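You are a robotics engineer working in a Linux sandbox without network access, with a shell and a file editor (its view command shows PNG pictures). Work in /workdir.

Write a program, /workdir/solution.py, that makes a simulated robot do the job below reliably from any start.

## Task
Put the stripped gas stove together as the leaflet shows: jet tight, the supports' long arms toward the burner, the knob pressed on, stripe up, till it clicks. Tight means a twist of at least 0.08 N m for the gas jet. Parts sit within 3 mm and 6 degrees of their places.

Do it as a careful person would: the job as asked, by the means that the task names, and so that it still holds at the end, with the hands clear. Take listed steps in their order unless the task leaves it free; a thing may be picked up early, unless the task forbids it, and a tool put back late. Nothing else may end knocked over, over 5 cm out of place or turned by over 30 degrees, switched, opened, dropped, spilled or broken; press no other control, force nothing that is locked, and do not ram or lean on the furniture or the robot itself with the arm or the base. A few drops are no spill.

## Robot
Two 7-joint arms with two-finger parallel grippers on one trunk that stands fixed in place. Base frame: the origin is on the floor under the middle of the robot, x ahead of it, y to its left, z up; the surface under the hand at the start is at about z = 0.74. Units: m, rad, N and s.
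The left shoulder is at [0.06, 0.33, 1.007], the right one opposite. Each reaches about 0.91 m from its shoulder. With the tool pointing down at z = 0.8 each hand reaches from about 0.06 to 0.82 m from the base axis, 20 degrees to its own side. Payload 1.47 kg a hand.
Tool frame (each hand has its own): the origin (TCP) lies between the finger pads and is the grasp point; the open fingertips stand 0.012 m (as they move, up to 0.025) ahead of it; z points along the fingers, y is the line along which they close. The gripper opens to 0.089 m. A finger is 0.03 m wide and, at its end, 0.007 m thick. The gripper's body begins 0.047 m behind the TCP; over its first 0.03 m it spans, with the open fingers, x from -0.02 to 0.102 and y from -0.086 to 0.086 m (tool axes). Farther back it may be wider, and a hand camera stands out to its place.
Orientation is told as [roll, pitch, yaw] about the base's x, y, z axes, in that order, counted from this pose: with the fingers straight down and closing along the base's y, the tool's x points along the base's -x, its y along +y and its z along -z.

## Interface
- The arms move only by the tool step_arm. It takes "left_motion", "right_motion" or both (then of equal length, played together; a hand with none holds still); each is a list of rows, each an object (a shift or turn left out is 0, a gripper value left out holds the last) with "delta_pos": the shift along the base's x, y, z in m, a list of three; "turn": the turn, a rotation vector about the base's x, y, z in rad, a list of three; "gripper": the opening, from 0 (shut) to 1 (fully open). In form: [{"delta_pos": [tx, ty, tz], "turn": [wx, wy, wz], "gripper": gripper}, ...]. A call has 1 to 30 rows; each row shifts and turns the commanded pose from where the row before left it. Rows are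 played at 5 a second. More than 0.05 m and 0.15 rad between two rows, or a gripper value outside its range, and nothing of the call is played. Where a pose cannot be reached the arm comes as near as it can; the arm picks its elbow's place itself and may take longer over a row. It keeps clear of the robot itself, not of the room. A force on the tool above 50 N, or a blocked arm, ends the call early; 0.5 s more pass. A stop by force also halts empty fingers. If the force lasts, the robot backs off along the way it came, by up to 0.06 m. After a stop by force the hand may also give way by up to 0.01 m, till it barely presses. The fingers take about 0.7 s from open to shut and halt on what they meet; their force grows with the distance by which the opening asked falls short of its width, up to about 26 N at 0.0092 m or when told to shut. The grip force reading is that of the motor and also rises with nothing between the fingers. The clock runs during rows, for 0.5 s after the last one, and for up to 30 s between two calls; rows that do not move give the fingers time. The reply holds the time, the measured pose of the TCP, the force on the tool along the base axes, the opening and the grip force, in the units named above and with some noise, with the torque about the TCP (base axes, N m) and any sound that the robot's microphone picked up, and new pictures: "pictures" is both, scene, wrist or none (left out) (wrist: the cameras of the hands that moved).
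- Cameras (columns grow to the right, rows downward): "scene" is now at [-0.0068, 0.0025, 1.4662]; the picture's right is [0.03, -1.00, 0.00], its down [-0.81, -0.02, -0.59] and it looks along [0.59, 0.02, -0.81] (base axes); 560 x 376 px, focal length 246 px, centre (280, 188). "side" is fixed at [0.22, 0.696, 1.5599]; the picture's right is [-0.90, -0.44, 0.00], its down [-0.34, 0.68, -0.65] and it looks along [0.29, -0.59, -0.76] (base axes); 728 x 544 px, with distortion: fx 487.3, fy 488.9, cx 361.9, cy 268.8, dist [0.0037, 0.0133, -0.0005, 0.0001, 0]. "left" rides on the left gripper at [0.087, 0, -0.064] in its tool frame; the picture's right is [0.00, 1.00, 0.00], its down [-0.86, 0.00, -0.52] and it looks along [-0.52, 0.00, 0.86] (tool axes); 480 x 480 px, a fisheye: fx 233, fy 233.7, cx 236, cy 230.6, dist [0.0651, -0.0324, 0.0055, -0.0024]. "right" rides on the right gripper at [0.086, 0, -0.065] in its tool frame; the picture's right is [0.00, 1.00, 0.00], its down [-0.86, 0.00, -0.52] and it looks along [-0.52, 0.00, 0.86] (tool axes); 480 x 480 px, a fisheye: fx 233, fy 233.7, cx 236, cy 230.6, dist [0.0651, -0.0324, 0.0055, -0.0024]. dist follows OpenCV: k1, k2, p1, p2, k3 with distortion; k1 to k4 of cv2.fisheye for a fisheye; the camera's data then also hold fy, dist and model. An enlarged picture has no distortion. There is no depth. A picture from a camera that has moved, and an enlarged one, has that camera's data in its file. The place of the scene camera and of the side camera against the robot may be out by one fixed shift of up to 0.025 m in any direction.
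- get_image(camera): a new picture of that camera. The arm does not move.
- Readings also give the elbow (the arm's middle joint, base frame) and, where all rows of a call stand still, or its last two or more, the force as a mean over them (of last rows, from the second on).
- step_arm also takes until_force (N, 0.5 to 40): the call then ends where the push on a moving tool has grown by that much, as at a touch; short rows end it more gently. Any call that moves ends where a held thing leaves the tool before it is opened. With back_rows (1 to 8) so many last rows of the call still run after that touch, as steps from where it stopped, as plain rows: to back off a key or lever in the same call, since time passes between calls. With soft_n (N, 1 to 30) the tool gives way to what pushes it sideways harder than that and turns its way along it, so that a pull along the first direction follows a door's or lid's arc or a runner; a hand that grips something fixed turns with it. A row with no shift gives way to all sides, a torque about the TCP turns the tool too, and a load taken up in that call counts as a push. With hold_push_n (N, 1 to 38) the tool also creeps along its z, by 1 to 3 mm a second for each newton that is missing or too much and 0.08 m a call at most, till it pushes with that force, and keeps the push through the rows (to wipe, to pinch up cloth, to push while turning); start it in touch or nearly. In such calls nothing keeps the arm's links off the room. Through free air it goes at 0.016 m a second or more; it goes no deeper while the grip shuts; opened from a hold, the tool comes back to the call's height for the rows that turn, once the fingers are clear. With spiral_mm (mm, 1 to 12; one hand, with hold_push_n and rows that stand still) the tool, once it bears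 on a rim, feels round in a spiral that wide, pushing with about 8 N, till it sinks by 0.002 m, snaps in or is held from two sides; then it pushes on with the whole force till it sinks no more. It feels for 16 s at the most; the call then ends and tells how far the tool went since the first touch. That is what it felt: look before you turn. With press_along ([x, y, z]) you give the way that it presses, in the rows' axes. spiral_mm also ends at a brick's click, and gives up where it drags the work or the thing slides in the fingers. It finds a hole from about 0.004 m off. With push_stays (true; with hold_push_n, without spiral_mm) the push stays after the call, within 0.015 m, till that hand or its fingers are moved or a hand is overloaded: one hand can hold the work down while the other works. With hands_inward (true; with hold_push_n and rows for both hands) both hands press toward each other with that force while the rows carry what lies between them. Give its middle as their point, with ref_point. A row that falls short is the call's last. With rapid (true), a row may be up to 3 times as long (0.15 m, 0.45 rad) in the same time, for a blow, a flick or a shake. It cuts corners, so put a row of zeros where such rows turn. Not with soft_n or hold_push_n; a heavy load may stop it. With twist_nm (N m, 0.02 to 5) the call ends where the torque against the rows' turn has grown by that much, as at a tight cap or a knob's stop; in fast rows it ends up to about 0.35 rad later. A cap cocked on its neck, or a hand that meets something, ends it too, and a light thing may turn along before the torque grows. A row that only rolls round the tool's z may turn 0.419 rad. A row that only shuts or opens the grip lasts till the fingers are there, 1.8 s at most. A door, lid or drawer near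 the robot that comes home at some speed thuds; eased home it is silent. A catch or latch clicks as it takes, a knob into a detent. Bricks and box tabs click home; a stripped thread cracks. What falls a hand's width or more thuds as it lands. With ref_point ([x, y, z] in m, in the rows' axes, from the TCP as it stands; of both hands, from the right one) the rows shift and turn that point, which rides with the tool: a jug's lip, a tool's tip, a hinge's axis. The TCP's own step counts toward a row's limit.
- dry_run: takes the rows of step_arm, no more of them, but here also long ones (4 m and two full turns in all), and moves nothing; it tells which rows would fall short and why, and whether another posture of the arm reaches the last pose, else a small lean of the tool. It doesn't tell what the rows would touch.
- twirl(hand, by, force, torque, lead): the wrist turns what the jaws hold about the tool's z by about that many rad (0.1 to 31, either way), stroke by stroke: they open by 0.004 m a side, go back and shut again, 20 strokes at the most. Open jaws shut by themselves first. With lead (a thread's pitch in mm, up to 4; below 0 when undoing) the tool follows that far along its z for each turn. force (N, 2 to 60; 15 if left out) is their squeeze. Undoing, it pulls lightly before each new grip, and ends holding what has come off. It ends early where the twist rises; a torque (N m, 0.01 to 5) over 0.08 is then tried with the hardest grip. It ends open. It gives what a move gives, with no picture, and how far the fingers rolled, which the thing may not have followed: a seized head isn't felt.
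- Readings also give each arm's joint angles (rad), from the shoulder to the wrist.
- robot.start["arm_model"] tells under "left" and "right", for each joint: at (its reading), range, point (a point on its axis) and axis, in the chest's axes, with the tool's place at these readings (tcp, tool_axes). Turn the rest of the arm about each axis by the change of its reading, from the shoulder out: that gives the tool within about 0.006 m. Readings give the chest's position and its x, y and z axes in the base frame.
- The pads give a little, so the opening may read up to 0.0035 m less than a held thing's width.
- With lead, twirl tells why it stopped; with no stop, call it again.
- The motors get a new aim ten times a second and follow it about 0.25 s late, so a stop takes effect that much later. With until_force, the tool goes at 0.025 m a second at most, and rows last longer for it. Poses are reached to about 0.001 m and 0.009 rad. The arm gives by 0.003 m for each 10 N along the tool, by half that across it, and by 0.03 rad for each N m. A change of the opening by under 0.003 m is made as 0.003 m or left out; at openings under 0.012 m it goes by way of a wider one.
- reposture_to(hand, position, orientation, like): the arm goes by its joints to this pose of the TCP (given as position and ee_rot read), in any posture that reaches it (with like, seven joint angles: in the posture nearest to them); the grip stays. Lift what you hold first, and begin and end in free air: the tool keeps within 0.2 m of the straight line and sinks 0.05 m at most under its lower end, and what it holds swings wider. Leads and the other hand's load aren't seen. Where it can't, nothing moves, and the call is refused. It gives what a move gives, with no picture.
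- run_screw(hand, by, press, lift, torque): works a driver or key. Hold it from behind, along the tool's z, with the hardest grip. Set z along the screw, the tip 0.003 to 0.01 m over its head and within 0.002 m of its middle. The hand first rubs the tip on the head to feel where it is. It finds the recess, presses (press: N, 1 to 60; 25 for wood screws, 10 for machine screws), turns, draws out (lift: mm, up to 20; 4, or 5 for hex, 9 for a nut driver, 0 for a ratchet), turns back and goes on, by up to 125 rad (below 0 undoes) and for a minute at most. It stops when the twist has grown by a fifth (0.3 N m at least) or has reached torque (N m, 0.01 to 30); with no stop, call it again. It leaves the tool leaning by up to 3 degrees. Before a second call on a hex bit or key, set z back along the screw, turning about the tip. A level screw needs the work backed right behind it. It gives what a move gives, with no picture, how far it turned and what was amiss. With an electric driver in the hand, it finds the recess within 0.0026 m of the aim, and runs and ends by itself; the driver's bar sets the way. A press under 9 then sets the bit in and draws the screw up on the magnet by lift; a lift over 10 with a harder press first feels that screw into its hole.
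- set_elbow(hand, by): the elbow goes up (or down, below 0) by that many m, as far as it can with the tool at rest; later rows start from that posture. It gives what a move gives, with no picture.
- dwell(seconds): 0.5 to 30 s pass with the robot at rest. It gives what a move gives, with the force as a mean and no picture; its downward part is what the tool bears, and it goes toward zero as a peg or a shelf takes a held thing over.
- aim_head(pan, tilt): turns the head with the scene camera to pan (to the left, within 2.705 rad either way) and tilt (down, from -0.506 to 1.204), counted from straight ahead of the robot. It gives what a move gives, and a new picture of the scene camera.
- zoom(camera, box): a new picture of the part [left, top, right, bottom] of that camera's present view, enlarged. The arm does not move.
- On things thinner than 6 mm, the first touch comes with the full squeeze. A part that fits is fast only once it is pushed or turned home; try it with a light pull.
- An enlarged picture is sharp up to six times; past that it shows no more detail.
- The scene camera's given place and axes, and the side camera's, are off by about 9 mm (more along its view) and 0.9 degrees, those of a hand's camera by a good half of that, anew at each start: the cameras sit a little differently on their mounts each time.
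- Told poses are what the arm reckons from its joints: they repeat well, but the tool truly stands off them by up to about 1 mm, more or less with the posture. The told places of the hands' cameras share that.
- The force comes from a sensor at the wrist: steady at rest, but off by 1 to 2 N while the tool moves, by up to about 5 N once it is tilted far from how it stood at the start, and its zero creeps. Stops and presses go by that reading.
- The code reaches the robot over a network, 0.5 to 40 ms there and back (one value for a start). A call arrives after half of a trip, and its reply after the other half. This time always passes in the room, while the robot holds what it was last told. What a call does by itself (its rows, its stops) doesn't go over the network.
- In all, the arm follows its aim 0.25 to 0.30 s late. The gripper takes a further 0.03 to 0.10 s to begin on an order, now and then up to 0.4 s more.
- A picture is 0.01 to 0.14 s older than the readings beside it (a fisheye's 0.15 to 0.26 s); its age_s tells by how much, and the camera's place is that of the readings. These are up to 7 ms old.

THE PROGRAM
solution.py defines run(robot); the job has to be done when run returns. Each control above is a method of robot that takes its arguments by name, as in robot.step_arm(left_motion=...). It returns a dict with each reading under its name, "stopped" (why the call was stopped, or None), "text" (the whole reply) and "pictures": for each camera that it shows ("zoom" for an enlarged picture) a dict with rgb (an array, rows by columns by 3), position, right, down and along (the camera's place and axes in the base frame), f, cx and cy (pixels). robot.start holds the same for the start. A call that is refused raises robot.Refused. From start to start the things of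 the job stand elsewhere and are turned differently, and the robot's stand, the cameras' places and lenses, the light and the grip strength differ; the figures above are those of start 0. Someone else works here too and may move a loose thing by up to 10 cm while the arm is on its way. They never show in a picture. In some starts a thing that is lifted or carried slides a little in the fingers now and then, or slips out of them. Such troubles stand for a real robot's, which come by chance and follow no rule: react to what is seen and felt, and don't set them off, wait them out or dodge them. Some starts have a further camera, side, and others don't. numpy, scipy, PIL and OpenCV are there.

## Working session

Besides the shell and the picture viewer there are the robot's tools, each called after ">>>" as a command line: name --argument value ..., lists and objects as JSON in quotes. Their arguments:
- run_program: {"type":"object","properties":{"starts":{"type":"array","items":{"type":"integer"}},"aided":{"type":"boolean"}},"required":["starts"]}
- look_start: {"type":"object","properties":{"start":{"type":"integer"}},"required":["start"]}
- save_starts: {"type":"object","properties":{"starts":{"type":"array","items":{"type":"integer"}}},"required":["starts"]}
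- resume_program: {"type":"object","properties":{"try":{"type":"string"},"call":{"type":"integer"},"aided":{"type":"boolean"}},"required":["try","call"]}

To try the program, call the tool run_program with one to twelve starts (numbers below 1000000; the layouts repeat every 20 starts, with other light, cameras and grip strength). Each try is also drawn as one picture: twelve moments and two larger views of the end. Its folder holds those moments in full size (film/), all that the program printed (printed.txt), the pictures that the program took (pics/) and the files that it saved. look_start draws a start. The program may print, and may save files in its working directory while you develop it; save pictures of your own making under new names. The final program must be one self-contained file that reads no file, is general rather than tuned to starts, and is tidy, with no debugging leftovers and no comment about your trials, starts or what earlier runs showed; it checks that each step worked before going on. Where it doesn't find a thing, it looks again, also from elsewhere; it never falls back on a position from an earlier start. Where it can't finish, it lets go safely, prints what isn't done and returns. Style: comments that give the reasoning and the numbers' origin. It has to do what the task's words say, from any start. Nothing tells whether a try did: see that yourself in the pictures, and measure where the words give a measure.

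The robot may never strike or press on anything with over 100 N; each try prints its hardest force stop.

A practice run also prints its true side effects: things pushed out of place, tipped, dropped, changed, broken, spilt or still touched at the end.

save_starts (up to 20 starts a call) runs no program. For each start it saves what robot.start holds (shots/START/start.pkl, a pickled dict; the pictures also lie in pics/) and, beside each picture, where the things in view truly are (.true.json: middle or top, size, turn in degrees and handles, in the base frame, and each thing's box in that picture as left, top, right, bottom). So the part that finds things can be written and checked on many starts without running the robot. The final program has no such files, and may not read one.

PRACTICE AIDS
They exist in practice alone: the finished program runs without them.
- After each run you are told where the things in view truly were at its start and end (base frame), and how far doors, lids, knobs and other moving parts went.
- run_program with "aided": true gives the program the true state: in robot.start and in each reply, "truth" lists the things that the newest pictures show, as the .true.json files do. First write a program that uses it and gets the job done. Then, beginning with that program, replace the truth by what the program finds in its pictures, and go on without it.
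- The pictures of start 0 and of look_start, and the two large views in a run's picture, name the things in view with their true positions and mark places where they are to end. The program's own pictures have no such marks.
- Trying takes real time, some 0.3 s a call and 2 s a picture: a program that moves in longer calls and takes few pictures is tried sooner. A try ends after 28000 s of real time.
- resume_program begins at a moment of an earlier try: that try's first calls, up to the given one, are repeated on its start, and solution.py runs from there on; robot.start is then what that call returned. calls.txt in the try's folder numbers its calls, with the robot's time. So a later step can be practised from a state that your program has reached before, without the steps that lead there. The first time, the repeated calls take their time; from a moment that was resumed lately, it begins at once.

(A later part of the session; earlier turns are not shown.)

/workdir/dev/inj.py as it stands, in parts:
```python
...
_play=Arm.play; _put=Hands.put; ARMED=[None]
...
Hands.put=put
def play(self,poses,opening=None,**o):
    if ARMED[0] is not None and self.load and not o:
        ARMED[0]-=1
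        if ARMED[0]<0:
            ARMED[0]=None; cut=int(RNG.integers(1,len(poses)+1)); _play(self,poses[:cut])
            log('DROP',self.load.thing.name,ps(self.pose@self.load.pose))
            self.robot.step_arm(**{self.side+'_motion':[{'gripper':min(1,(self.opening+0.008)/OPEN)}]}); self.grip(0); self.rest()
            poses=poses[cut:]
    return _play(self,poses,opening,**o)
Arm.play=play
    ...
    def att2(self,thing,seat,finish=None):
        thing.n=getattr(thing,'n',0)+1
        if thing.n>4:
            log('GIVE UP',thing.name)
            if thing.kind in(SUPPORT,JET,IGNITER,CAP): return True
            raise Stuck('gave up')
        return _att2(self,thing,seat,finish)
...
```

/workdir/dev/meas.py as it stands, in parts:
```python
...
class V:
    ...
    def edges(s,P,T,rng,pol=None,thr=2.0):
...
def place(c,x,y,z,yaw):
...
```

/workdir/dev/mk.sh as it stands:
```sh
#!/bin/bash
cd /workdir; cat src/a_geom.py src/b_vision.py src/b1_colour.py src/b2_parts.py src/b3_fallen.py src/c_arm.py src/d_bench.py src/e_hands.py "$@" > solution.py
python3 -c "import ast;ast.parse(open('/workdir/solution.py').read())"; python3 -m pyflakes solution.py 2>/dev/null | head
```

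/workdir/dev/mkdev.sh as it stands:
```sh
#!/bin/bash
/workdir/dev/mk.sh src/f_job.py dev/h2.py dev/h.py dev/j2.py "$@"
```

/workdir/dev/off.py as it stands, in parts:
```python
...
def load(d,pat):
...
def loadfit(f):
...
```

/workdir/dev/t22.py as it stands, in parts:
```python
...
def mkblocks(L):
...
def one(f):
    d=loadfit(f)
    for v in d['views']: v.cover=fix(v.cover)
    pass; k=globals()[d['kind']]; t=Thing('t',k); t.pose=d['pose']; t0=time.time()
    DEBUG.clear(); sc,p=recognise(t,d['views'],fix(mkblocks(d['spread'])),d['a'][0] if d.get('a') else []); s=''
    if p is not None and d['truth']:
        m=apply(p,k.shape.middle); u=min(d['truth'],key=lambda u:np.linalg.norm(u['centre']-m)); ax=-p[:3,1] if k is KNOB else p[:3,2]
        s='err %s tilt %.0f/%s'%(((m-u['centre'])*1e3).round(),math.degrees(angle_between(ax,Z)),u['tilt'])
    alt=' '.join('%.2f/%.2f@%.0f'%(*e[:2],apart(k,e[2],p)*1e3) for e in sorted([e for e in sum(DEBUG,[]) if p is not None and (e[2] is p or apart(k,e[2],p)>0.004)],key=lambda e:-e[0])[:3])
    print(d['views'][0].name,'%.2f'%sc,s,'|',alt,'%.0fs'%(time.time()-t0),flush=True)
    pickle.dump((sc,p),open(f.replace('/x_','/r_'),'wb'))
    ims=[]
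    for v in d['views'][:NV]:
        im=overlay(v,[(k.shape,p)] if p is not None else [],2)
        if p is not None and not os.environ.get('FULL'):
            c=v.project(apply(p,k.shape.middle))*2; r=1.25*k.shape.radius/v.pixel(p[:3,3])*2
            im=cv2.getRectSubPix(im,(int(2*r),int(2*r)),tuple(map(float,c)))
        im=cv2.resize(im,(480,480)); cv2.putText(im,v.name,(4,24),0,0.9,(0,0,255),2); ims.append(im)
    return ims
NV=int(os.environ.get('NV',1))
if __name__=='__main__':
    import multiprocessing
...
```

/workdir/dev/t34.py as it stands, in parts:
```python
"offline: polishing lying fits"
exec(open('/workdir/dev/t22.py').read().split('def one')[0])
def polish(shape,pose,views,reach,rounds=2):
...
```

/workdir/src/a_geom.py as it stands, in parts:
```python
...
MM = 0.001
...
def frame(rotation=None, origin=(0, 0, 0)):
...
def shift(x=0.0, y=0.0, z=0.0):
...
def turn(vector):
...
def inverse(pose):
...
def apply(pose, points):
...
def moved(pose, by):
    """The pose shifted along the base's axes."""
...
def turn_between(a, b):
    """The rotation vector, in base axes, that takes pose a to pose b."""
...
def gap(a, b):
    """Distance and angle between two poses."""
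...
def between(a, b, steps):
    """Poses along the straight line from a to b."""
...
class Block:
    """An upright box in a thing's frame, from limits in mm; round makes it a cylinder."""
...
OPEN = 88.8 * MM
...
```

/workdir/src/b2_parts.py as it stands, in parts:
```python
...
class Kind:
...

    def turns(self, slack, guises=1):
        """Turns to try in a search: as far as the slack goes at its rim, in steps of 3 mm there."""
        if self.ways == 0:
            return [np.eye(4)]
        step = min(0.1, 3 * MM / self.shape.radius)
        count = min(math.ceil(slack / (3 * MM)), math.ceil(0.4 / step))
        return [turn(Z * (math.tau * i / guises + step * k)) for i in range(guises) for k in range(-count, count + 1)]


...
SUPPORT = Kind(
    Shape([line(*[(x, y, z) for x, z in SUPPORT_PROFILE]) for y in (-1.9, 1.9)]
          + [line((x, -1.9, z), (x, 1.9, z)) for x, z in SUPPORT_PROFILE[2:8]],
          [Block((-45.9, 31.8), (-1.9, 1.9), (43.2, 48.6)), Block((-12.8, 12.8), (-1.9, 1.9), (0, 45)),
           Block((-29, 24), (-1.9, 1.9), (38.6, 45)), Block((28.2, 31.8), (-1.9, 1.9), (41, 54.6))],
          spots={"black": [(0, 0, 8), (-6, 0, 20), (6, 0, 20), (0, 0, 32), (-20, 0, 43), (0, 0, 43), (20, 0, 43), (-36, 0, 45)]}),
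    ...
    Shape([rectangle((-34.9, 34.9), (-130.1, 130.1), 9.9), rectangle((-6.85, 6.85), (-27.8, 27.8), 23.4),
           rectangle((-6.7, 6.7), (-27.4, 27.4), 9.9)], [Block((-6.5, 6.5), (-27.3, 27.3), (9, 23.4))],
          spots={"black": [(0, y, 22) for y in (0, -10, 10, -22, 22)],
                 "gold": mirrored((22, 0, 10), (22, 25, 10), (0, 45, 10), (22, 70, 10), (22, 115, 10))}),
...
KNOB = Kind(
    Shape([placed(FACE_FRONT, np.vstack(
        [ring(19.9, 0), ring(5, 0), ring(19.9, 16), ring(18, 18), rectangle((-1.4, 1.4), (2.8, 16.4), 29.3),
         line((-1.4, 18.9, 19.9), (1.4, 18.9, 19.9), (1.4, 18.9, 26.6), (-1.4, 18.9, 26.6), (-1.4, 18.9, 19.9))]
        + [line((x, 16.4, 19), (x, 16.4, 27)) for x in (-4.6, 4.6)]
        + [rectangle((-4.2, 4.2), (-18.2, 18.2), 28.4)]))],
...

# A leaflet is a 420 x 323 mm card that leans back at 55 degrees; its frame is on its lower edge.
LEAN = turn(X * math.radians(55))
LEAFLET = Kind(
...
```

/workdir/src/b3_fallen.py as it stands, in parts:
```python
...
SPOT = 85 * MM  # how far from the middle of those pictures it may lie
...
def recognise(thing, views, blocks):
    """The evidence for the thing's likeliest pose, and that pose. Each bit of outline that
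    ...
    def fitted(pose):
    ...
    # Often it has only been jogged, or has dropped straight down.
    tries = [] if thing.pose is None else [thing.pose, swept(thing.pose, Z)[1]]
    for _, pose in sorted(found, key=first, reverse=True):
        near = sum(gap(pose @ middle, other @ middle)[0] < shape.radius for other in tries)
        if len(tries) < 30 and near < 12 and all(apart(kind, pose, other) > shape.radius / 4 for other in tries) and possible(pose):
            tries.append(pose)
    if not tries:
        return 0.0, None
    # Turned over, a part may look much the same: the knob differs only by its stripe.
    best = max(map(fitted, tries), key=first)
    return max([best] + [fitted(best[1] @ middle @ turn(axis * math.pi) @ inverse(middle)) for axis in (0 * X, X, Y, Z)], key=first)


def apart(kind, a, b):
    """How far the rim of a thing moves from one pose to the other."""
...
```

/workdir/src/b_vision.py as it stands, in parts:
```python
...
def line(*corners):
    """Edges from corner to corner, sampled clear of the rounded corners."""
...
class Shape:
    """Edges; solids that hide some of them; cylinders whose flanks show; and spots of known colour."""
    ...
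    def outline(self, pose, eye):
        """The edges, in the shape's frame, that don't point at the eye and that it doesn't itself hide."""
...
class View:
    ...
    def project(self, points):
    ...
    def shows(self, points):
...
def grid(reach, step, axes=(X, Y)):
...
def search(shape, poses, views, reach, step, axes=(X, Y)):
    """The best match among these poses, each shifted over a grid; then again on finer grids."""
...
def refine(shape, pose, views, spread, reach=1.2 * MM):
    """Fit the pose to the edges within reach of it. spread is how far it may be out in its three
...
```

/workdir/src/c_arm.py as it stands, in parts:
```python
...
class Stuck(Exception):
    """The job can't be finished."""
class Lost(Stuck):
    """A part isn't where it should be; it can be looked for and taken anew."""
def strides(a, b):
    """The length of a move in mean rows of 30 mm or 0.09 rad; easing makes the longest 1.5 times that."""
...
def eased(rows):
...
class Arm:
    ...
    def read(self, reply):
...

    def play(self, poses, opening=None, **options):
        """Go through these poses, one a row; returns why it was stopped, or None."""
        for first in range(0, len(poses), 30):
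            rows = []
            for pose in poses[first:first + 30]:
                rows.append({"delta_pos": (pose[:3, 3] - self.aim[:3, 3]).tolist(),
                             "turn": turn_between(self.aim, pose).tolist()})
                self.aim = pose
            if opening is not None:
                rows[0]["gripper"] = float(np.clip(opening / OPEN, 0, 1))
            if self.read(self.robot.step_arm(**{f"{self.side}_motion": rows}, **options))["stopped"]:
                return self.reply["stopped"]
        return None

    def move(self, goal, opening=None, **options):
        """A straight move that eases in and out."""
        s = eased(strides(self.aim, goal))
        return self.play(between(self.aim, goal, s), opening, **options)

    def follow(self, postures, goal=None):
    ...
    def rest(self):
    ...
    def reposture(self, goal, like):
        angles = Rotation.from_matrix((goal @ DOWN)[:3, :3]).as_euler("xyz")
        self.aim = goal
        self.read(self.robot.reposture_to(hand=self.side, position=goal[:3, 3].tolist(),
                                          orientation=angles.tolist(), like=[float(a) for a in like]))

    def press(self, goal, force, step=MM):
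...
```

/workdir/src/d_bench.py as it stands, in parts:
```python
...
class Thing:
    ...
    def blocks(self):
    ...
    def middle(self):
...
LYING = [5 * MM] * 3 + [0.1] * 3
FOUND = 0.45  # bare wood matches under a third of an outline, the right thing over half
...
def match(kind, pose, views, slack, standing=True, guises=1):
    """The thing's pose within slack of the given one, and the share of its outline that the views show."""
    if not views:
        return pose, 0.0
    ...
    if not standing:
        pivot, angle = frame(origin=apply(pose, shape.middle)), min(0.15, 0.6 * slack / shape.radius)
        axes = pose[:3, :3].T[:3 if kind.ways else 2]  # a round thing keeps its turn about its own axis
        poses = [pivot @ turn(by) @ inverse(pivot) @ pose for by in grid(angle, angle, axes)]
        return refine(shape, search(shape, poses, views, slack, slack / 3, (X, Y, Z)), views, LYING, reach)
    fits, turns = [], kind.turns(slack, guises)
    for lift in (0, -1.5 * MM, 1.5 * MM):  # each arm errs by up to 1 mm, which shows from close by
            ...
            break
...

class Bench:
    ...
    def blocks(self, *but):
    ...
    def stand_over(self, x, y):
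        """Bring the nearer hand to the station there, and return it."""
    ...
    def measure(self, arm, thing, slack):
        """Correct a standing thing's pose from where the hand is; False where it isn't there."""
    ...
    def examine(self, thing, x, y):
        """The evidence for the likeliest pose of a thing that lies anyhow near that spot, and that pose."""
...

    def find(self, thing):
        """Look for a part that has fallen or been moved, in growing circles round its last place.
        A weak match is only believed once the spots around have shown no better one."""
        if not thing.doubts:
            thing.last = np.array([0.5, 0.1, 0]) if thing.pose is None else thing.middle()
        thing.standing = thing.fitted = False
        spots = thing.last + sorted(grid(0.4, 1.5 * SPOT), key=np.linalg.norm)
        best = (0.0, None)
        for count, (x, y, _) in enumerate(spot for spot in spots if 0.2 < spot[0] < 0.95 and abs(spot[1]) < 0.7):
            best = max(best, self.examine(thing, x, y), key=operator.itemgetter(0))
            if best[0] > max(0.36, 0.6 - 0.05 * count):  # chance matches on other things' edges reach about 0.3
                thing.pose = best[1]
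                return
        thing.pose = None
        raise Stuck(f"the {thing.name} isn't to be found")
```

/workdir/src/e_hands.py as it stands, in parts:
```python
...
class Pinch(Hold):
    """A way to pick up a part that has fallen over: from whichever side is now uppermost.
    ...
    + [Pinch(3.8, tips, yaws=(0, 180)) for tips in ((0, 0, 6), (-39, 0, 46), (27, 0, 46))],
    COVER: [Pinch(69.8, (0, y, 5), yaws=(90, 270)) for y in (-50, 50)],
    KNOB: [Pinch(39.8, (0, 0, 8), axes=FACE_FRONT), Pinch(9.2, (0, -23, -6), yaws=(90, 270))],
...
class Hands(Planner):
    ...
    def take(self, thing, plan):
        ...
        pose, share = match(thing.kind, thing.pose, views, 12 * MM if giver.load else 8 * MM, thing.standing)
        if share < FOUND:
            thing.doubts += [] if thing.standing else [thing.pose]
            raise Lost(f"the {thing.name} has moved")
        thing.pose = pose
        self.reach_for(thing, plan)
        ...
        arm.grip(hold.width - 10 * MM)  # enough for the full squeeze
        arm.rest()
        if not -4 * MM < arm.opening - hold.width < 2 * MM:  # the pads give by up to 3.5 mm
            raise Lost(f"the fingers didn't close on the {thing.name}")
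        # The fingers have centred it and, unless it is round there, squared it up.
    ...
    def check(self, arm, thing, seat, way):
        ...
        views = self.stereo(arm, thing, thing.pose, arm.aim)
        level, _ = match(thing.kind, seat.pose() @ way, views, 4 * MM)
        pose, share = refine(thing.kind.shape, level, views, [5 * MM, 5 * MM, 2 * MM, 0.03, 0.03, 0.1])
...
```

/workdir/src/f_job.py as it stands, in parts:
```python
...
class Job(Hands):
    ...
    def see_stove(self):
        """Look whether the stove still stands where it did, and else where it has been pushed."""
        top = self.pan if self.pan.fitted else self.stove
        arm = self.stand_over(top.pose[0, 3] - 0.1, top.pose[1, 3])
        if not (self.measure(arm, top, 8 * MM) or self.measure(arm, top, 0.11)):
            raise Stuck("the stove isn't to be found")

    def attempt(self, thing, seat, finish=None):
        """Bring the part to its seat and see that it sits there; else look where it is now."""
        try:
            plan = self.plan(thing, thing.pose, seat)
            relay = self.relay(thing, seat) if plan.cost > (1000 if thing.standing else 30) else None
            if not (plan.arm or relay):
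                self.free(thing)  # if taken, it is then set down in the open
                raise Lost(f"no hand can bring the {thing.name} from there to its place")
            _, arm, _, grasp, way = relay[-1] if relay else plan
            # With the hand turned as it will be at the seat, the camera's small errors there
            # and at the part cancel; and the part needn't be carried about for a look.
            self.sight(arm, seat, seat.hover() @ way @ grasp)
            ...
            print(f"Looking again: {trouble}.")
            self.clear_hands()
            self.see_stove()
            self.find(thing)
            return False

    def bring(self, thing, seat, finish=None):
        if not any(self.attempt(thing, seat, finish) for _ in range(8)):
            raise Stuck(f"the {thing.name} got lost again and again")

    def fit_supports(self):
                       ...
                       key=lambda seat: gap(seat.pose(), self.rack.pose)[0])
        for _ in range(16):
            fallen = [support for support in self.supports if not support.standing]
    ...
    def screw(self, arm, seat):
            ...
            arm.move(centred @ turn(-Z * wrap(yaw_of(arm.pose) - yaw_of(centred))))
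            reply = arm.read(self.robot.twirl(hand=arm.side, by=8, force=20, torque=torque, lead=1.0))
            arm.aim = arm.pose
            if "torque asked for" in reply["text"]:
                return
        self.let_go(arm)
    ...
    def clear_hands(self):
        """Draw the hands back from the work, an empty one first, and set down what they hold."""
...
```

View /workdir/view/m.png

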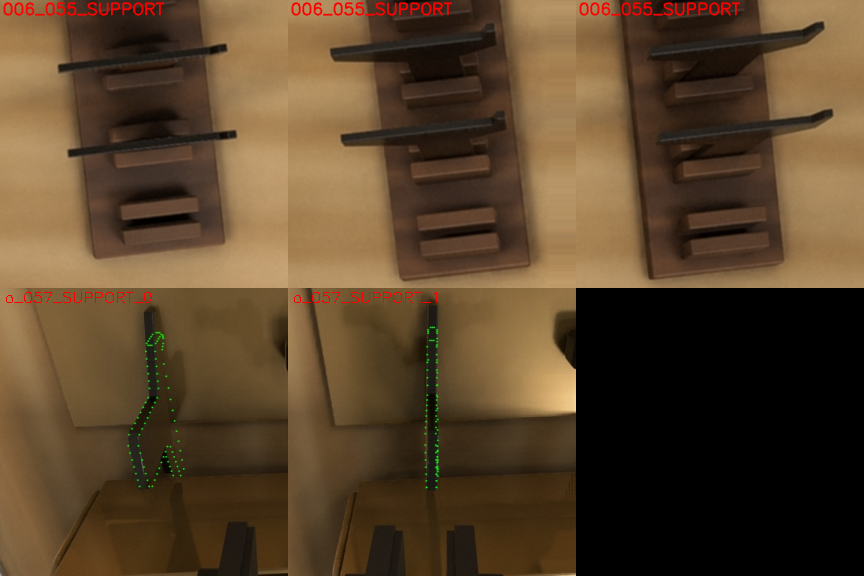

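```bash
cd /workdir; python3 - <<'E'
def sub(f,a,b,c=1):
    s=open(f).read(); assert s.count(a)>=1,(f,a); open(f,'w').write(s.replace(a,b,c))
f='src/c_arm.py'
sub(f,'''            rows = []
            for pose in poses[first:first + 30]:
                rows.append({"delta_pos": (pose[:3, 3] - self.aim[:3, 3]).tolist(),
                             "turn": turn_between(self.aim, pose).tolist()})
                self.aim = pose
            if opening is not None:
                rows[0]["gripper"] = float(np.clip(opening / OPEN, 0, 1))
            if self.read(self.robot.step_arm(**{f"{self.side}_motion": rows}, **options))["stopped"]:
                return self.reply["stopped"]
''','''            aims = [self.aim, *poses[first:first + 30]]
            rows = [{"delta_pos": (b - a)[:3, 3].tolist(), "turn": turn_between(a, b).tolist()} for a, b in zip(aims, aims[1:])]
            reply = self.robot.step_arm(**{f"{self.side}_motion": rows}, **options)
            self.aim = aims[-1]
            if self.read(reply)["stopped"]:
                return reply["stopped"]
''')
sub(f,"def play(self, poses, opening=None, **options):","def play(self, poses, **options):")
sub(f,'''    def move(self, goal, opening=None, **options):
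        """A straight move that eases in and out."""
        s = eased(strides(self.aim, goal))
        return self.play(between(self.aim, goal, s), opening, **options)
''','''    def move(self, goal):
        """A straight move that eases in and out."""
        return self.play(between(self.aim, goal, eased(strides(self.aim, goal))))
''')
sub(f,'''        self.aim = goal
        self.read(self.robot.reposture_to(hand=self.side, position=goal[:3, 3].tolist(),
                                          orientation=angles.tolist(), like=[float(a) for a in like]))
''','''        reply = self.robot.reposture_to(hand=self.side, position=goal[:3, 3].tolist(),
                                        orientation=angles.tolist(), like=[float(a) for a in like])
        self.aim = goal
        self.read(reply)
''')
f='src/f_job.py'
sub(f,'''            reply = arm.read(self.robot.twirl(hand=arm.side, by=8, force=20, torque=torque, lead=1.0))
            arm.aim = arm.pose
            if "torque asked for" in reply["text"]:
''','''            reply = self.robot.twirl(hand=arm.side, by=8, force=20, torque=torque, lead=1.0)
            arm.aim = None  # it is wherever the strokes have ended
            if "torque asked for" in arm.read(reply)["text"]:
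''')
sub(f,'''                arm.rest()
                arm.aim = arm.pose
                if arm.load:''','''                arm.rest()
                if arm.load:''')
sub(f,'''        """Look whether the stove still stands where it did, and else where it has been pushed."""
        top = self.pan if self.pan.fitted else self.stove
        arm = self.stand_over(top.pose[0, 3] - 0.1, top.pose[1, 3])
        if not (self.measure(arm, top, 8 * MM) or self.measure(arm, top, 0.11)):
            raise Stuck("the stove isn't to be found")
''','''        """Look whether the stove still stands where it did, and else where it has been pushed."""
        top = self.pan if self.pan.fitted else self.stove
        arm = self.stand_over(top.pose[0, 3] - 0.1, top.pose[1, 3])
        if not (self.measure(arm, top, 8 * MM) or self.measure(arm, top, 0.11)):
            print("The stove isn't to be made out; something may be lying on it.")

    def recover(self, thing):
        """Empty the hands, and see where the stove and the part are now."""
        for _ in range(3):
            try:
                self.clear_hands()
                self.see_stove()
                return self.find(thing)
            except Lost as trouble:
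                print(f"Meanwhile {trouble}.")
        raise Stuck("the hands don't get clear")
''')
sub(f,'''            self.clear_hands()
            self.see_stove()
            self.find(thing)
            return False''','''            self.recover(thing)
            return False''')
sub(f,"for _ in range(8)):\n            raise Stuck(f\"the {thing.name} got","for _ in range(12)):\n            raise Stuck(f\"the {thing.name} got")
sub(f,"for _ in range(16):","for _ in range(30):")
f='src/d_bench.py'
sub(f,'''        pivot, angle = frame(origin=apply(pose, shape.middle)), min(0.15, 0.6 * slack / shape.radius)
        axes = pose[:3, :3].T[:3 if kind.ways else 2]  # a round thing keeps its turn about its own axis
        poses = [pivot @ turn(by) @ inverse(pivot) @ pose for by in grid(angle, angle, axes)]
        return refine(shape, search(shape, poses, views, slack, slack / 3, (X, Y, Z)), views, LYING, reach)
''','''        axes = np.eye(3)[:3 if kind.ways else 2]  # a round thing keeps its turn about its own axis
        angle = min(0.15, 0.6 * slack / shape.radius)
        pose = search(shape, [kind.turned(pose, by) for by in grid(angle, angle, axes)], views, slack, slack / 3, (X, Y, Z))
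        # Started from several sides, the fit doesn't get caught on the wrong one of two close edges.
        starts = [moved(pose, sign * 2.5 * MM * axis) for axis in (X, Y, Z) for sign in (-1, 1)]
        starts += [kind.turned(pose, sign * 3 * MM / shape.radius * axis) for axis in axes for sign in (-1, 1)]
        return max((refine(shape, start, views, LYING, reach) for start in [pose] + starts), key=operator.itemgetter(1))
''')
s=open(f).read()
a=s.index('    def find(self')
s=s[:a]+'''    def find(self, thing):
        """Look for a part that has fallen or been moved, in growing circles round its last place.
        A weak match gets a look of its own, and is only believed once the spots around have shown no better one."""
        if not thing.doubts:
            thing.last = np.array([0.5, 0.1, 0]) if thing.pose is None else thing.middle()
        thing.standing = thing.fitted = False
        spots = thing.last + sorted(grid(0.4, 1.5 * SPOT), key=np.linalg.norm)
        best = (0.0, None)
        for count, (x, y, _) in enumerate(spot for spot in spots if 0.2 < spot[0] < 0.95 and abs(spot[1]) < 0.7):
            evidence, pose = self.examine(thing, x, y)
            if 0.3 < evidence < 0.8:  # chance matches on other things' edges reach about 0.3
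                thing.pose = pose
                evidence, pose = self.examine(thing, *thing.middle()[:2])
            best = max(best, (evidence, pose), key=operator.itemgetter(0))
            if best[0] > max(0.36, 0.6 - 0.05 * count):
                thing.pose = best[1]
                return
        thing.pose = None
        raise Stuck(f"the {thing.name} isn't to be found")
'''
open(f,'w').write(s)
f='src/b2_parts.py'
sub(f,'''    def turns(self, slack''','''    def turned(self, pose, by):
        """The pose turned about the thing's middle, by a rotation vector in its own axes."""
        return pose @ shift(*self.shape.middle) @ turn(by) @ shift(*-self.shape.middle)

    def flips(self, pose):
        """Turned over, a part may look much the same: the knob differs only by its stripe, a support by its arms."""
        return [self.turned(pose, axis * math.pi) for axis in (X, Y, Z)] + [pose @ turn(Z * math.pi)]

    def turns(self, slack''')
sub(f,'''[Block((-6.5, 6.5), (-27.3, 27.3), (9, 23.4))],''','''
          [Block((-6.5, 6.5), (-27.3, 27.3), (9, 23.4)), Block((-34, 34), (-129, 129), (8, 9.9))],''')
sub(f,''', 9.9)], 
''',''', 9.9)],
''')
f='src/b3_fallen.py'
sub(f,'''    # Turned over, a part may look much the same: the knob differs only by its stripe.
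''','')
sub(f,'''[fitted(best[1] @ middle @ turn(axis * math.pi) @ inverse(middle)) for axis in (0 * X, X, Y, Z)]''','''[fitted(pose) for pose in [best[1]] + kind.flips(best[1])]''')
f='src/e_hands.py'
sub(f,"Pinch(69.8, (0, y, 5)","Pinch(69.8, (0, y, 8)")
sub(f,'''        if share < FOUND:
            thing.doubts += [] if thing.standing else [thing.pose]
            raise Lost(f"the {thing.name} has moved")
''','''        rivals = [] if thing.standing or giver.load else thing.kind.flips(pose)
        if share < max([FOUND] + [match(thing.kind, rival, views, 8 * MM, False)[1] - 0.1 for rival in rivals]):
            thing.doubts += [thing.pose] if rivals else []
            raise Lost(f"the {thing.name} isn't where it was")
''')
sub(f,"level, _ = match(thing.kind, seat.pose() @ way, views, 4 * MM)","level, _ = match(thing.kind, seat.pose() @ way, views, 4 * MM, guises=thing.kind.guises)")
sub('dev/inj.py','def play(self,poses,opening=None,**o):','def play(self,poses,**o):')
sub('dev/inj.py','_play(self,poses,opening,**o)','_play(self,poses,**o)')
sub('dev/inj.py','thing.n>4','thing.n>7')
E
grep -n "move(.*,.*=\|play(.*opening" src/*.py; cat > dev/t35.py <<'E'
"offline: rivals in take"
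exec(open('/workdir/dev/t22.py').read().split('def one')[0])
def one(f):
    d=loadfit(f)
    if not np.allclose(d['spread'],LYING) or not d['truth'] or len(d['views'])<2: return
    k=globals()[d['kind']]; V=d['views']; t0=time.time()
    p,sh=match(k,d['pose'],V,0.008,False)
    R=[match(k,r,V,0.008,False) for r in k.flips(p)]
    print(f[5:].replace('_start',':')[:-4],'%.2f'%sh,' '.join('%.2f@%.0f'%(s,apart(k,p,q)*1e3) for q,s in R),'%.1fs'%(time.time()-t0),flush=True)
if __name__=='__main__':
    import multiprocessing
    fs=[f for a in sys.argv[1:] for f in sorted(glob.glob(a))]
    with multiprocessing.get_context('fork').Pool(2) as P: P.map(one,fs,1)
E
export OMP_NUM_THREADS=1; python3 dev/t35.py 'runs/030*/f_*.pkl'  2>&1 | cut -c1-150
```

```text
030:1003/f_031_JET 0.82 0.63@39 0.63@39 0.82@0 0.82@0 3.3s
030:1003/f_035_JET 0.86 0.61@39 0.61@39 0.86@0 0.86@0 3.4s
030:1003/f_052_CUP 0.76 0.12@130 0.12@132 0.77@0 0.77@0 4.3s
030:1003/f_056_CUP 0.77 0.16@121 0.16@128 0.77@0 0.77@0 4.5s
030:1003/f_079_SUPPORT 0.86 0.42@158 0.34@158 0.47@154 0.39@157 6.3s
030:1003/f_078_SUPPORT 0.79 0.33@149 0.30@160 0.47@159 0.46@162 6.6s
030:1003/f_112_KNOB 0.67 0.52@90 0.58@76 0.46@90 0.23@110 7.8s
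030:1003/f_103_COVER 0.82 0.84@432 0.84@432 0.82@420 0.82@420 11.4s
030:2004/f_032_IGNITER 0.90 0.84@92 0.84@92 0.89@0 0.89@0 3.7s
030:2004/f_062_CAP 0.90 0.57@101 0.57@101 0.92@0 0.92@0 3.6s
030:2004/f_052_CROWN 0.72 0.43@94 0.43@94 0.71@0 0.71@0 4.3s
030:2004/f_071_SUPPORT 0.77 0.42@162 0.39@165 0.57@153 0.53@153 6.3s
030:2004/f_100_COVER 0.66 0.88@415 0.88@413 0.76@426 0.76@426 11.0s
030:2004/f_104_COVER 0.80 0.67@429 0.67@422 0.81@422 0.81@422 11.2s
030:3006/f_057_SUPPORT 0.61 0.42@153 0.49@161 0.71@163 0.86@161 6.3s
030:3006/f_058_SUPPORT 0.57 0.53@163 0.43@161 0.93@154 0.93@154 6.5s
030:3006/f_032_PAN 0.86 0.78@463 0.79@463 0.80@460 0.80@460 19.2s
030:3006/f_062_SUPPORT 0.90 0.50@165 0.49@168 0.60@153 0.67@163 6.9s
030:3006/f_070_SUPPORT 0.77 0.28@147 0.30@164 0.43@149 0.47@163 7.4s
030:3006/f_075_SUPPORT 0.77 0.23@157 0.33@164 0.41@162 0.41@160 7.1s
030:3006/f_084_SUPPORT 0.85 0.49@161 0.47@161 0.56@152 0.58@163 6.9s
030:4017/f_065_CAP 0.85 0.53@101 0.53@101 0.85@0 0.85@0 3.7s
030:4017/f_045_CUP 0.93 0.35@117 0.35@117 0.94@0 0.94@0 4.2s
030:4017/f_103_KNOB 0.76 0.59@91 0.65@78 0.66@91 0.61@91 7.8s
030:4017/f_094_COVER 0.78 0.86@433 0.86@433 0.78@420 0.78@420 12.0s
030:4017/f_104_KNOB 0.60 0.36@91 0.57@75 0.36@91 0.32@91 7.7s
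```

```bash
cd /workdir; python3 - <<'E'
def sub(f,a,b,c=1):
    s=open(f).read(); assert s.count(a)>=1,(f,a); open(f,'w').write(s.replace(a,b,c))
f='src/b2_parts.py'
sub(f,'''
# A leaflet is''','''STRIPE = Shape([line((0, -29.3, 3), (0, -29.3, 16.4)), line((0, -20, 18.9), (0, -26.6, 18.9))], KNOB.blocks[:1] + KNOB.shape.solids)


def stripe_up(pose, views, before):
    """Of the knob's two ways round, the one in which the pictures show its stripe
    brighter than the bar on both sides of it; where they can't tell, the one it had before."""
    def votes(pose):
        count = -0.1 * gap(pose, before)[1]
        for view in views:
            spots = STRIPE.outline(pose, view.eye)[:, :3]
            spots = spots[view.shows(apply(pose, spots))]
            pixels = view.project(apply(pose, spots + 3.3 * MM * np.array([[0 * X], [X], [-X]])))
            columns, rows = np.clip(np.rint(pixels), 0, view.size - 1).astype(int).T
            light = view.rgb[rows, columns].sum(2)
            count += np.where(light[:, 0] > 1.3 * light[:, 1:].max(1), 1, -0.3).sum()
        return count

    return max((pose, pose @ turn(Y * math.pi)), key=votes)


# A leaflet is''')
sub(f,'''    def flips(self, pose):
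        """Turned over, a part may look much the same: the knob differs only by its stripe, a support by its arms."""
        return [self.turned(pose, axis * math.pi) for axis in (X, Y, Z)] + [pose @ turn(Z * math.pi)]

''','')
f='src/b3_fallen.py'
sub(f,'''    best = max(map(fitted, tries), key=first)
    return max([best] + [fitted(pose) for pose in [best[1]] + kind.flips(best[1])], key=first)
''','''    # Turned over, a part may look much the same: a support differs only by the lengths of its arms.
    best = max(map(fitted, tries), key=first)
    flips = [kind.turned(best[1], axis * math.pi) for axis in (0 * X, X, Y, Z)] + [best[1] @ turn(Z * math.pi)]
    evidence, pose = max([best, *map(fitted, flips)], key=first)
    return evidence, stripe_up(pose, views, tries[0]) if kind is KNOB else pose
''')
f='src/e_hands.py'
sub(f,'''        rivals = [] if thing.standing or giver.load else thing.kind.flips(pose)
        if share < max([FOUND] + [match(thing.kind, rival, views, 8 * MM, False)[1] - 0.1 for rival in rivals]):
            thing.doubts += [thing.pose] if rivals else []
            raise Lost(f"the {thing.name} isn't where it was")
        thing.pose = pose
''','''        if share < FOUND or thing.kind is SUPPORT and share + 0.1 < match(SUPPORT, pose @ turn(Z * math.pi), views, 8 * MM, thing.standing)[1]:
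            thing.doubts += [] if thing.standing else [thing.pose]
            raise Lost(f"the {thing.name} isn't where it was")
        thing.pose = stripe_up(pose, views, pose) if thing.kind is KNOB else pose
        if giver.load:
            giver.load.pose = inverse(giver.pose) @ thing.pose
        if thing.pose is not pose:
            raise Lost("the knob's stripe is at its other end")
''')
E
cat > /tmp/a.py <<'E'
exec(open('/workdir/dev/t22.py').read().split('def one')[0])
src=open('/workdir/src/b2_parts.py').read(); a=src.index('def stripe_up'); b=src.index('# A leaflet is')
exec(src[a:b].replace("return max((pose, pose @ turn(Y * math.pi)), key=votes)","return round(votes(pose),1),round(votes(pose@turn(Y*math.pi)),1)"))
for f in sorted(glob.glob('runs/02[1-9]*/f_*KNOB.pkl')+glob.glob('runs/030*/f_*KNOB.pkl')):
    d=loadfit(f)
    if len(d['views'])<2: continue
    print(f[5:-4],stripe_up(d['pose'],d['views'],d['pose']),end='; ')
print()
for f in sorted(glob.glob('runs/0*/x_*KNOB.pkl')):
    d=loadfit(f); t=Thing('k',KNOB); t.pose=d['pose']; sc,p=recognise(t,d['views'],mkblocks(d['spread'])); print(f,sc,p)
E
export OMP_NUM_THREADS=1; python3 /tmp/a.py
```

```text
022_start125/f_115_KNOB (np.float64(4.7), np.float64(-0.3)); 022_start126/f_148_KNOB (np.float64(6.0), np.float64(-0.3)); 022_start127/f_102_KNOB (np.float64(6.0), np.float64(-0.3)); 022_start140/f_107_KNOB (np.float64(6.0), np.float64(-0.3)); 022_start141/f_114_KNOB (np.float64(6.0), np.float64(-0.3)); 025_start200/f_019_KNOB (np.float64(6.0), np.float64(-0.3)); 028_start12/f_077_KNOB (np.float64(4.7), np.float64(-0.3)); 028_start13/f_073_KNOB (np.float64(6.0), np.float64(-0.3)); 030_start1003/f_107_KNOB (np.float64(6.0), np.float64(-0.3)); 030_start1003/f_112_KNOB (np.float64(16.0), np.float64(-3.3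)); 030_start3006/f_098_KNOB (np.float64(2.1), np.float64(-0.3)); 030_start4017/f_098_KNOB (np.float64(6.0), np.float64(-0.3)); 030_start4017/f_103_KNOB (np.float64(10.0), np.float64(-2.5)); 030_start4017/f_104_KNOB (np.float64(6.0), np.float64(-0.3)); 
runs/025_start200/x_021_KNOB.pkl 0.876036866359447 (np.float64(-3.6), np.float64(-0.3))
runs/030_start1003/x_110_KNOB.pkl 0.6797235023041475 (np.float64(14.0), np.float64(-1.8))
runs/030_start4017/x_101_KNOB.pkl 0.8815528557464041 (np.float64(14.9), np.float64(-6.0))
```

```bash
cd /workdir && ls && wc -l src/*.py && cat dev/mk.sh dev/mkdev.sh && cat dev/h.py dev/j2.py dev/inj.py
```

```text
dev
pics
runs
shots
solution.py
src
src_v1
src_v2
src_v3
start0
truth_all.txt
view
   278 src/a_geom.py
    71 src/b1_colour.py
   178 src/b2_parts.py
   105 src/b3_fallen.py
   262 src/b_vision.py
   192 src/c_arm.py
   286 src/d_bench.py
   393 src/e_hands.py
   201 src/f_job.py
  1966 total
#!/bin/bash
cd /workdir; cat src/a_geom.py src/b_vision.py src/b1_colour.py src/b2_parts.py src/b3_fallen.py src/c_arm.py src/d_bench.py src/e_hands.py "$@" > solution.py
python3 -c "import ast;ast.parse(open('/workdir/solution.py').read())"; python3 -m pyflakes solution.py 2>/dev/null | head
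#!/bin/bash
/workdir/dev/mk.sh src/f_job.py dev/h2.py dev/h.py dev/j2.py "$@"
# ---- dev harness: logs, overlays
import pickle,json,time,traceback
np.set_printoptions(suppress=True,linewidth=220,precision=2)
LOG=open('log.txt','w',buffering=1); CNT=[0]; ST={'t':0,'truth':[],'calls':0}
def log(*a): print('[%d %.0f]'%(ST['calls'],ST['t']),*a,file=LOG)
def ps(p): return '(%.1f %.1f %.1f | %.1f %.1f %.1f)'%(*(p[:3,3]*1e3),*np.degrees(Rotation.from_matrix(p[:3,:3]).as_rotvec()))
def kname(shape): return [k for k,v in globals().items() if isinstance(v,Kind) and v.shape is shape][0] if shape is not FINGERS else 'FINGERS'
class Spy:
    def __init__(s,r): s.r=r; s.start=r.start; s.Refused=r.Refused
    def __getattr__(s,n):
        f=getattr(s.r,n)
        def g(**k):
            r=f(**k); ST['calls']+=1; ST['t']=r.get('time',ST['t'])
            if r.get('truth'): ST['truth']=r['truth']
            if n in('zoom','get_image'): return r
            known=[l for l in r['text'].split('\n') if l and not l.startswith(('left','right','time','chest','head'))]
            if r['stopped'] or known or n in('twirl','reposture_to'): log(n,{a:b for a,b in k.items() if a in('until_force','hold_push_n','by','spiral_mm','hand')},'|',' / '.join(known)[:400])
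            return r
        return g
_refine=refine
def refine(shape,pose,views,spread,*a,**k):
    p,sh=_refine(shape,pose,views,spread,*a,**k); n=kname(shape)
    if QUIET[0]: return p,sh
    if n=='FINGERS': log('mount share %.2f'%sh); return p,sh
    CNT[0]+=1; tag='%03d_%s'%(CNT[0],n)
    tr=[t for t in ST['truth'] if TN.get(t['name'])==n]; ts=''
    if tr:
        t=min(tr,key=lambda t:np.linalg.norm(np.array(t['centre'])-p[:3,3])); ts='T %s y%s t%s z%s'%(t['centre'],t['yaw'],t['tilt'],t['foot_top_z'][0])
    log(' fit',tag,'%.2f'%sh,ps(p),'d',(p[:3,3]-pose[:3,3])*1e3,ts)
    for i,v in enumerate(views):
        im=v.rgb[...,::-1].copy(); e=placed(p,shape.outline(p,v.eye)); e=e[v.shows(e[:,:3])] if len(e) else e
        for q in v.project(e[:,:3]): cv2.circle(im,tuple(int(round(x*16)) for x in q),14,(0,255,0),-1,cv2.LINE_AA,4)
        cv2.imwrite('o_%s_%d.jpg'%(tag,i),im,[1,90])
    pickle.dump((n,pose,p,spread,a,k,[(cv2.imencode('.png',v.rgb)[1],v.camera,v.focal,v.centre+0.5,[(b.pose,b.half,b.corner) for b in v.cover],np.packbits(v.valid)) for v in views],tr),open('f_%s.pkl'%tag,'wb'))
    return p,sh
TN={'stripped gas stove':'STOVE','gas jet':'JET','spark igniter':'IGNITER','drip pan':'PAN','burner cup':'CUP','burner crown':'CROWN','burner cap':'CAP','pan support':'SUPPORT','support rack':'RACK','canister bay cover':'COVER','gas knob':'KNOB','leaflet':'LEAFLET'}
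def spy(cls,name,after=None):
    f=getattr(cls,name)
    def g(self,*a,**k):
        r=f(self,*a,**k); after(self,r,*a,**k); return r
    setattr(cls,name,g)
spy(Hands,'see_load',lambda s,r,a:log('  load',ps(a.load.pose)))
spy(Arm,'press',lambda a,r,g,*x,**k:log('  press',r,x,'short',(a.pose[:3,3]-g[:3,3])*1e3,'F',a.force,'M',a.moment))
spy(Arm,'grip',lambda a,r,o:log('  grip %.1f -> %.1f'%(o*1e3,a.opening*1e3),'F',a.force))
spy(Bench,'go',lambda s,r,a,g,**k:log('travel',a.side,a.pose[:3,3]*1e3,'q',a.joints,'err %.1f'%(gap(a.pose,g)[0]*1e3)))
def packviews(views): return [(cv2.imencode('.png',v.rgb)[1],v.camera,v.focal,v.centre+0.5,[(b.pose,b.half,b.corner) for b in v.cover],np.packbits(v.valid)) for v in views]
_recognise=globals().get('recognise')
QUIET=[False]
def recognise(thing,views,blocks,*a):
    n=kname(thing.kind.shape); CNT[0]+=1; tag='%03d_%s'%(CNT[0],n); t0=time.time()
    tr=[t for t in ST['truth'] if TN.get(t['name'])==n]
    pickle.dump((n,thing.pose,thing.pose,[(b.pose,b.half,b.corner) for b in blocks],a,{},packviews(views),tr),open('x_%s.pkl'%tag,'wb'))
    if _recognise is None: return 0,None
    QUIET[0]=True; sc,p=_recognise(thing,views,blocks,*a); QUIET[0]=False
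    log(' examine',tag,'%.2f'%sc,p is not None and ps(p),'%.0fs'%(time.time()-t0),[(t['centre'],t['tilt']) for t in tr])
    return sc,p
def run(robot):
    robot=Spy(robot)
    try: job(robot)
    except Exception: log(traceback.format_exc()); print(traceback.format_exc()[-300:])
def alltruth(robot,B):
    T={}
    for cam in('scene','left','right'):
        for t in robot.get_image(camera=cam).get('truth') or []: T[t['name'],tuple(t['centre'])]=t
    return list(T.values())
def tshort(t): return '%s%s y%s t%s z%s'%(t['name'],t['centre'],t['yaw'],t['tilt'],t['foot_top_z'])
_clear=Job.clear_hands
def clear(self):
    import sys
    e=sys.exc_info()[1]
    if e is not None: log('!!! TROUBLE',repr(e),[(a.side,a.pose[:3,3]*1e3,a.opening) for a in self.arms.values()])
    _clear(self)
    if e is not None:
        for t in alltruth(self.robot,self):
            if t['name'] in TN or 'board' in t['name'] or 'rest' in t['name']: log('     now',tshort(t))
Job.clear_hands=clear
_att=Job.attempt
def att(self,thing,seat,finish=None):
    log('=====',thing.name)
    pickle.dump((ST['calls'],[(t.name,t.pose,t.score,t.fitted,t in self.supports,t.standing) for t in self.things],{s:a.mount for s,a in self.arms.items()}),open('state_%03d.pkl'%ST['calls'],'wb'))
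    r=_att(self,thing,seat,finish)
    if r: log('  result',thing.name,ps(inverse(seat.pose())@thing.pose))
    return r
Job.attempt=att
spy(Hands,'put',lambda s,r,a,seat,way:log('  seated',a.load.thing.name,ps(inverse(seat.pose())@a.pose@a.load.pose)))
spy(Arm,'lean',lambda a,r,p:log('  lean',a.side,p,a.pose[:3,3]*1e3,'F',a.force-a.zero))
spy(Bench,'vantage',lambda s,r,a,g,t:log('  vantage',t.name,None if r is None else (r[:3,3]-g[:3,3])*1e3))
spy(Job,'look_around',lambda s,r:log('scores',{t.name:round(float(t.score),2) for t in s.things}))
spy(Job,'find',lambda s,r,t:log('found',t.name,t.pose is not None and ps(t.pose),t.score))
spy(Planner,'relay',lambda s,r,t,z:log('  relay',None if r is None else (r[0].arm.side,r[0].hold.width*1e3,round(r[0].cost,1),ps(r[0].grasp),'meet',ps(r[1]),r[2].hold.width*1e3,round(r[2].cost,1))))
def job(robot):
    pickle.dump(robot.start,open('start.pkl','wb'))
    _run(robot)
    for t in alltruth(robot,None):
        if t['name'] in TN: log('END',tshort(t))
# ---- dev: drop parts on the way (start numbers from 1000 on)
import os,re
START=int(re.search(r'start(\d+)',os.getcwd()).group(1)); RNG=np.random.default_rng(START)
PEND={}
if START>=1000:
    sets={1:['jet','cup','support','knob'],2:['igniter','crown','cap','support','cover'],3:['drip pan','support','support','support'],4:['cap','cover','knob'],5:['support']*4}
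    for n in sets[START//1000]: PEND[n]=PEND.get(n,0)+1
_play=Arm.play; _put=Hands.put; ARMED=[None]
def put(self,arm,seat,way):
    n=arm.load.thing.name
    if PEND.get(n) and not getattr(arm.load.thing,'dropped',0):
        ARMED[0]=RNG.choice([0,0,0,1]); PEND[n]-=1; arm.load.thing.dropped=1
    try: return _put(self,arm,seat,way)
    finally: ARMED[0]=None
Hands.put=put
def play(self,poses,**o):
    if ARMED[0] is not None and self.load and not o:
        ARMED[0]-=1
        if ARMED[0]<0:
            ARMED[0]=None; cut=int(RNG.integers(1,len(poses)+1)); _play(self,poses[:cut])
            log('DROP',self.load.thing.name,ps(self.pose@self.load.pose))
            self.robot.step_arm(**{self.side+'_motion':[{'gripper':min(1,(self.opening+0.008)/OPEN)}]}); self.grip(0); self.rest()
            poses=poses[cut:]
    return _play(self,poses,**o)
Arm.play=play

if START>=5000:
    _steps=Job.steps
    Job.steps=lambda self:[s for s in _steps(self) if s[0] not in('jet',)+(('cover','knob') if START<6000 else ())]
if START>=1000:
    _att2=Job.attempt
    def att2(self,thing,seat,finish=None):
        thing.n=getattr(thing,'n',0)+1
        if thing.n>7:
            log('GIVE UP',thing.name)
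            if thing.kind in(SUPPORT,JET,IGNITER,CAP): return True
            raise Stuck('gave up')
        return _att2(self,thing,seat,finish)
    Job.attempt=att2
```

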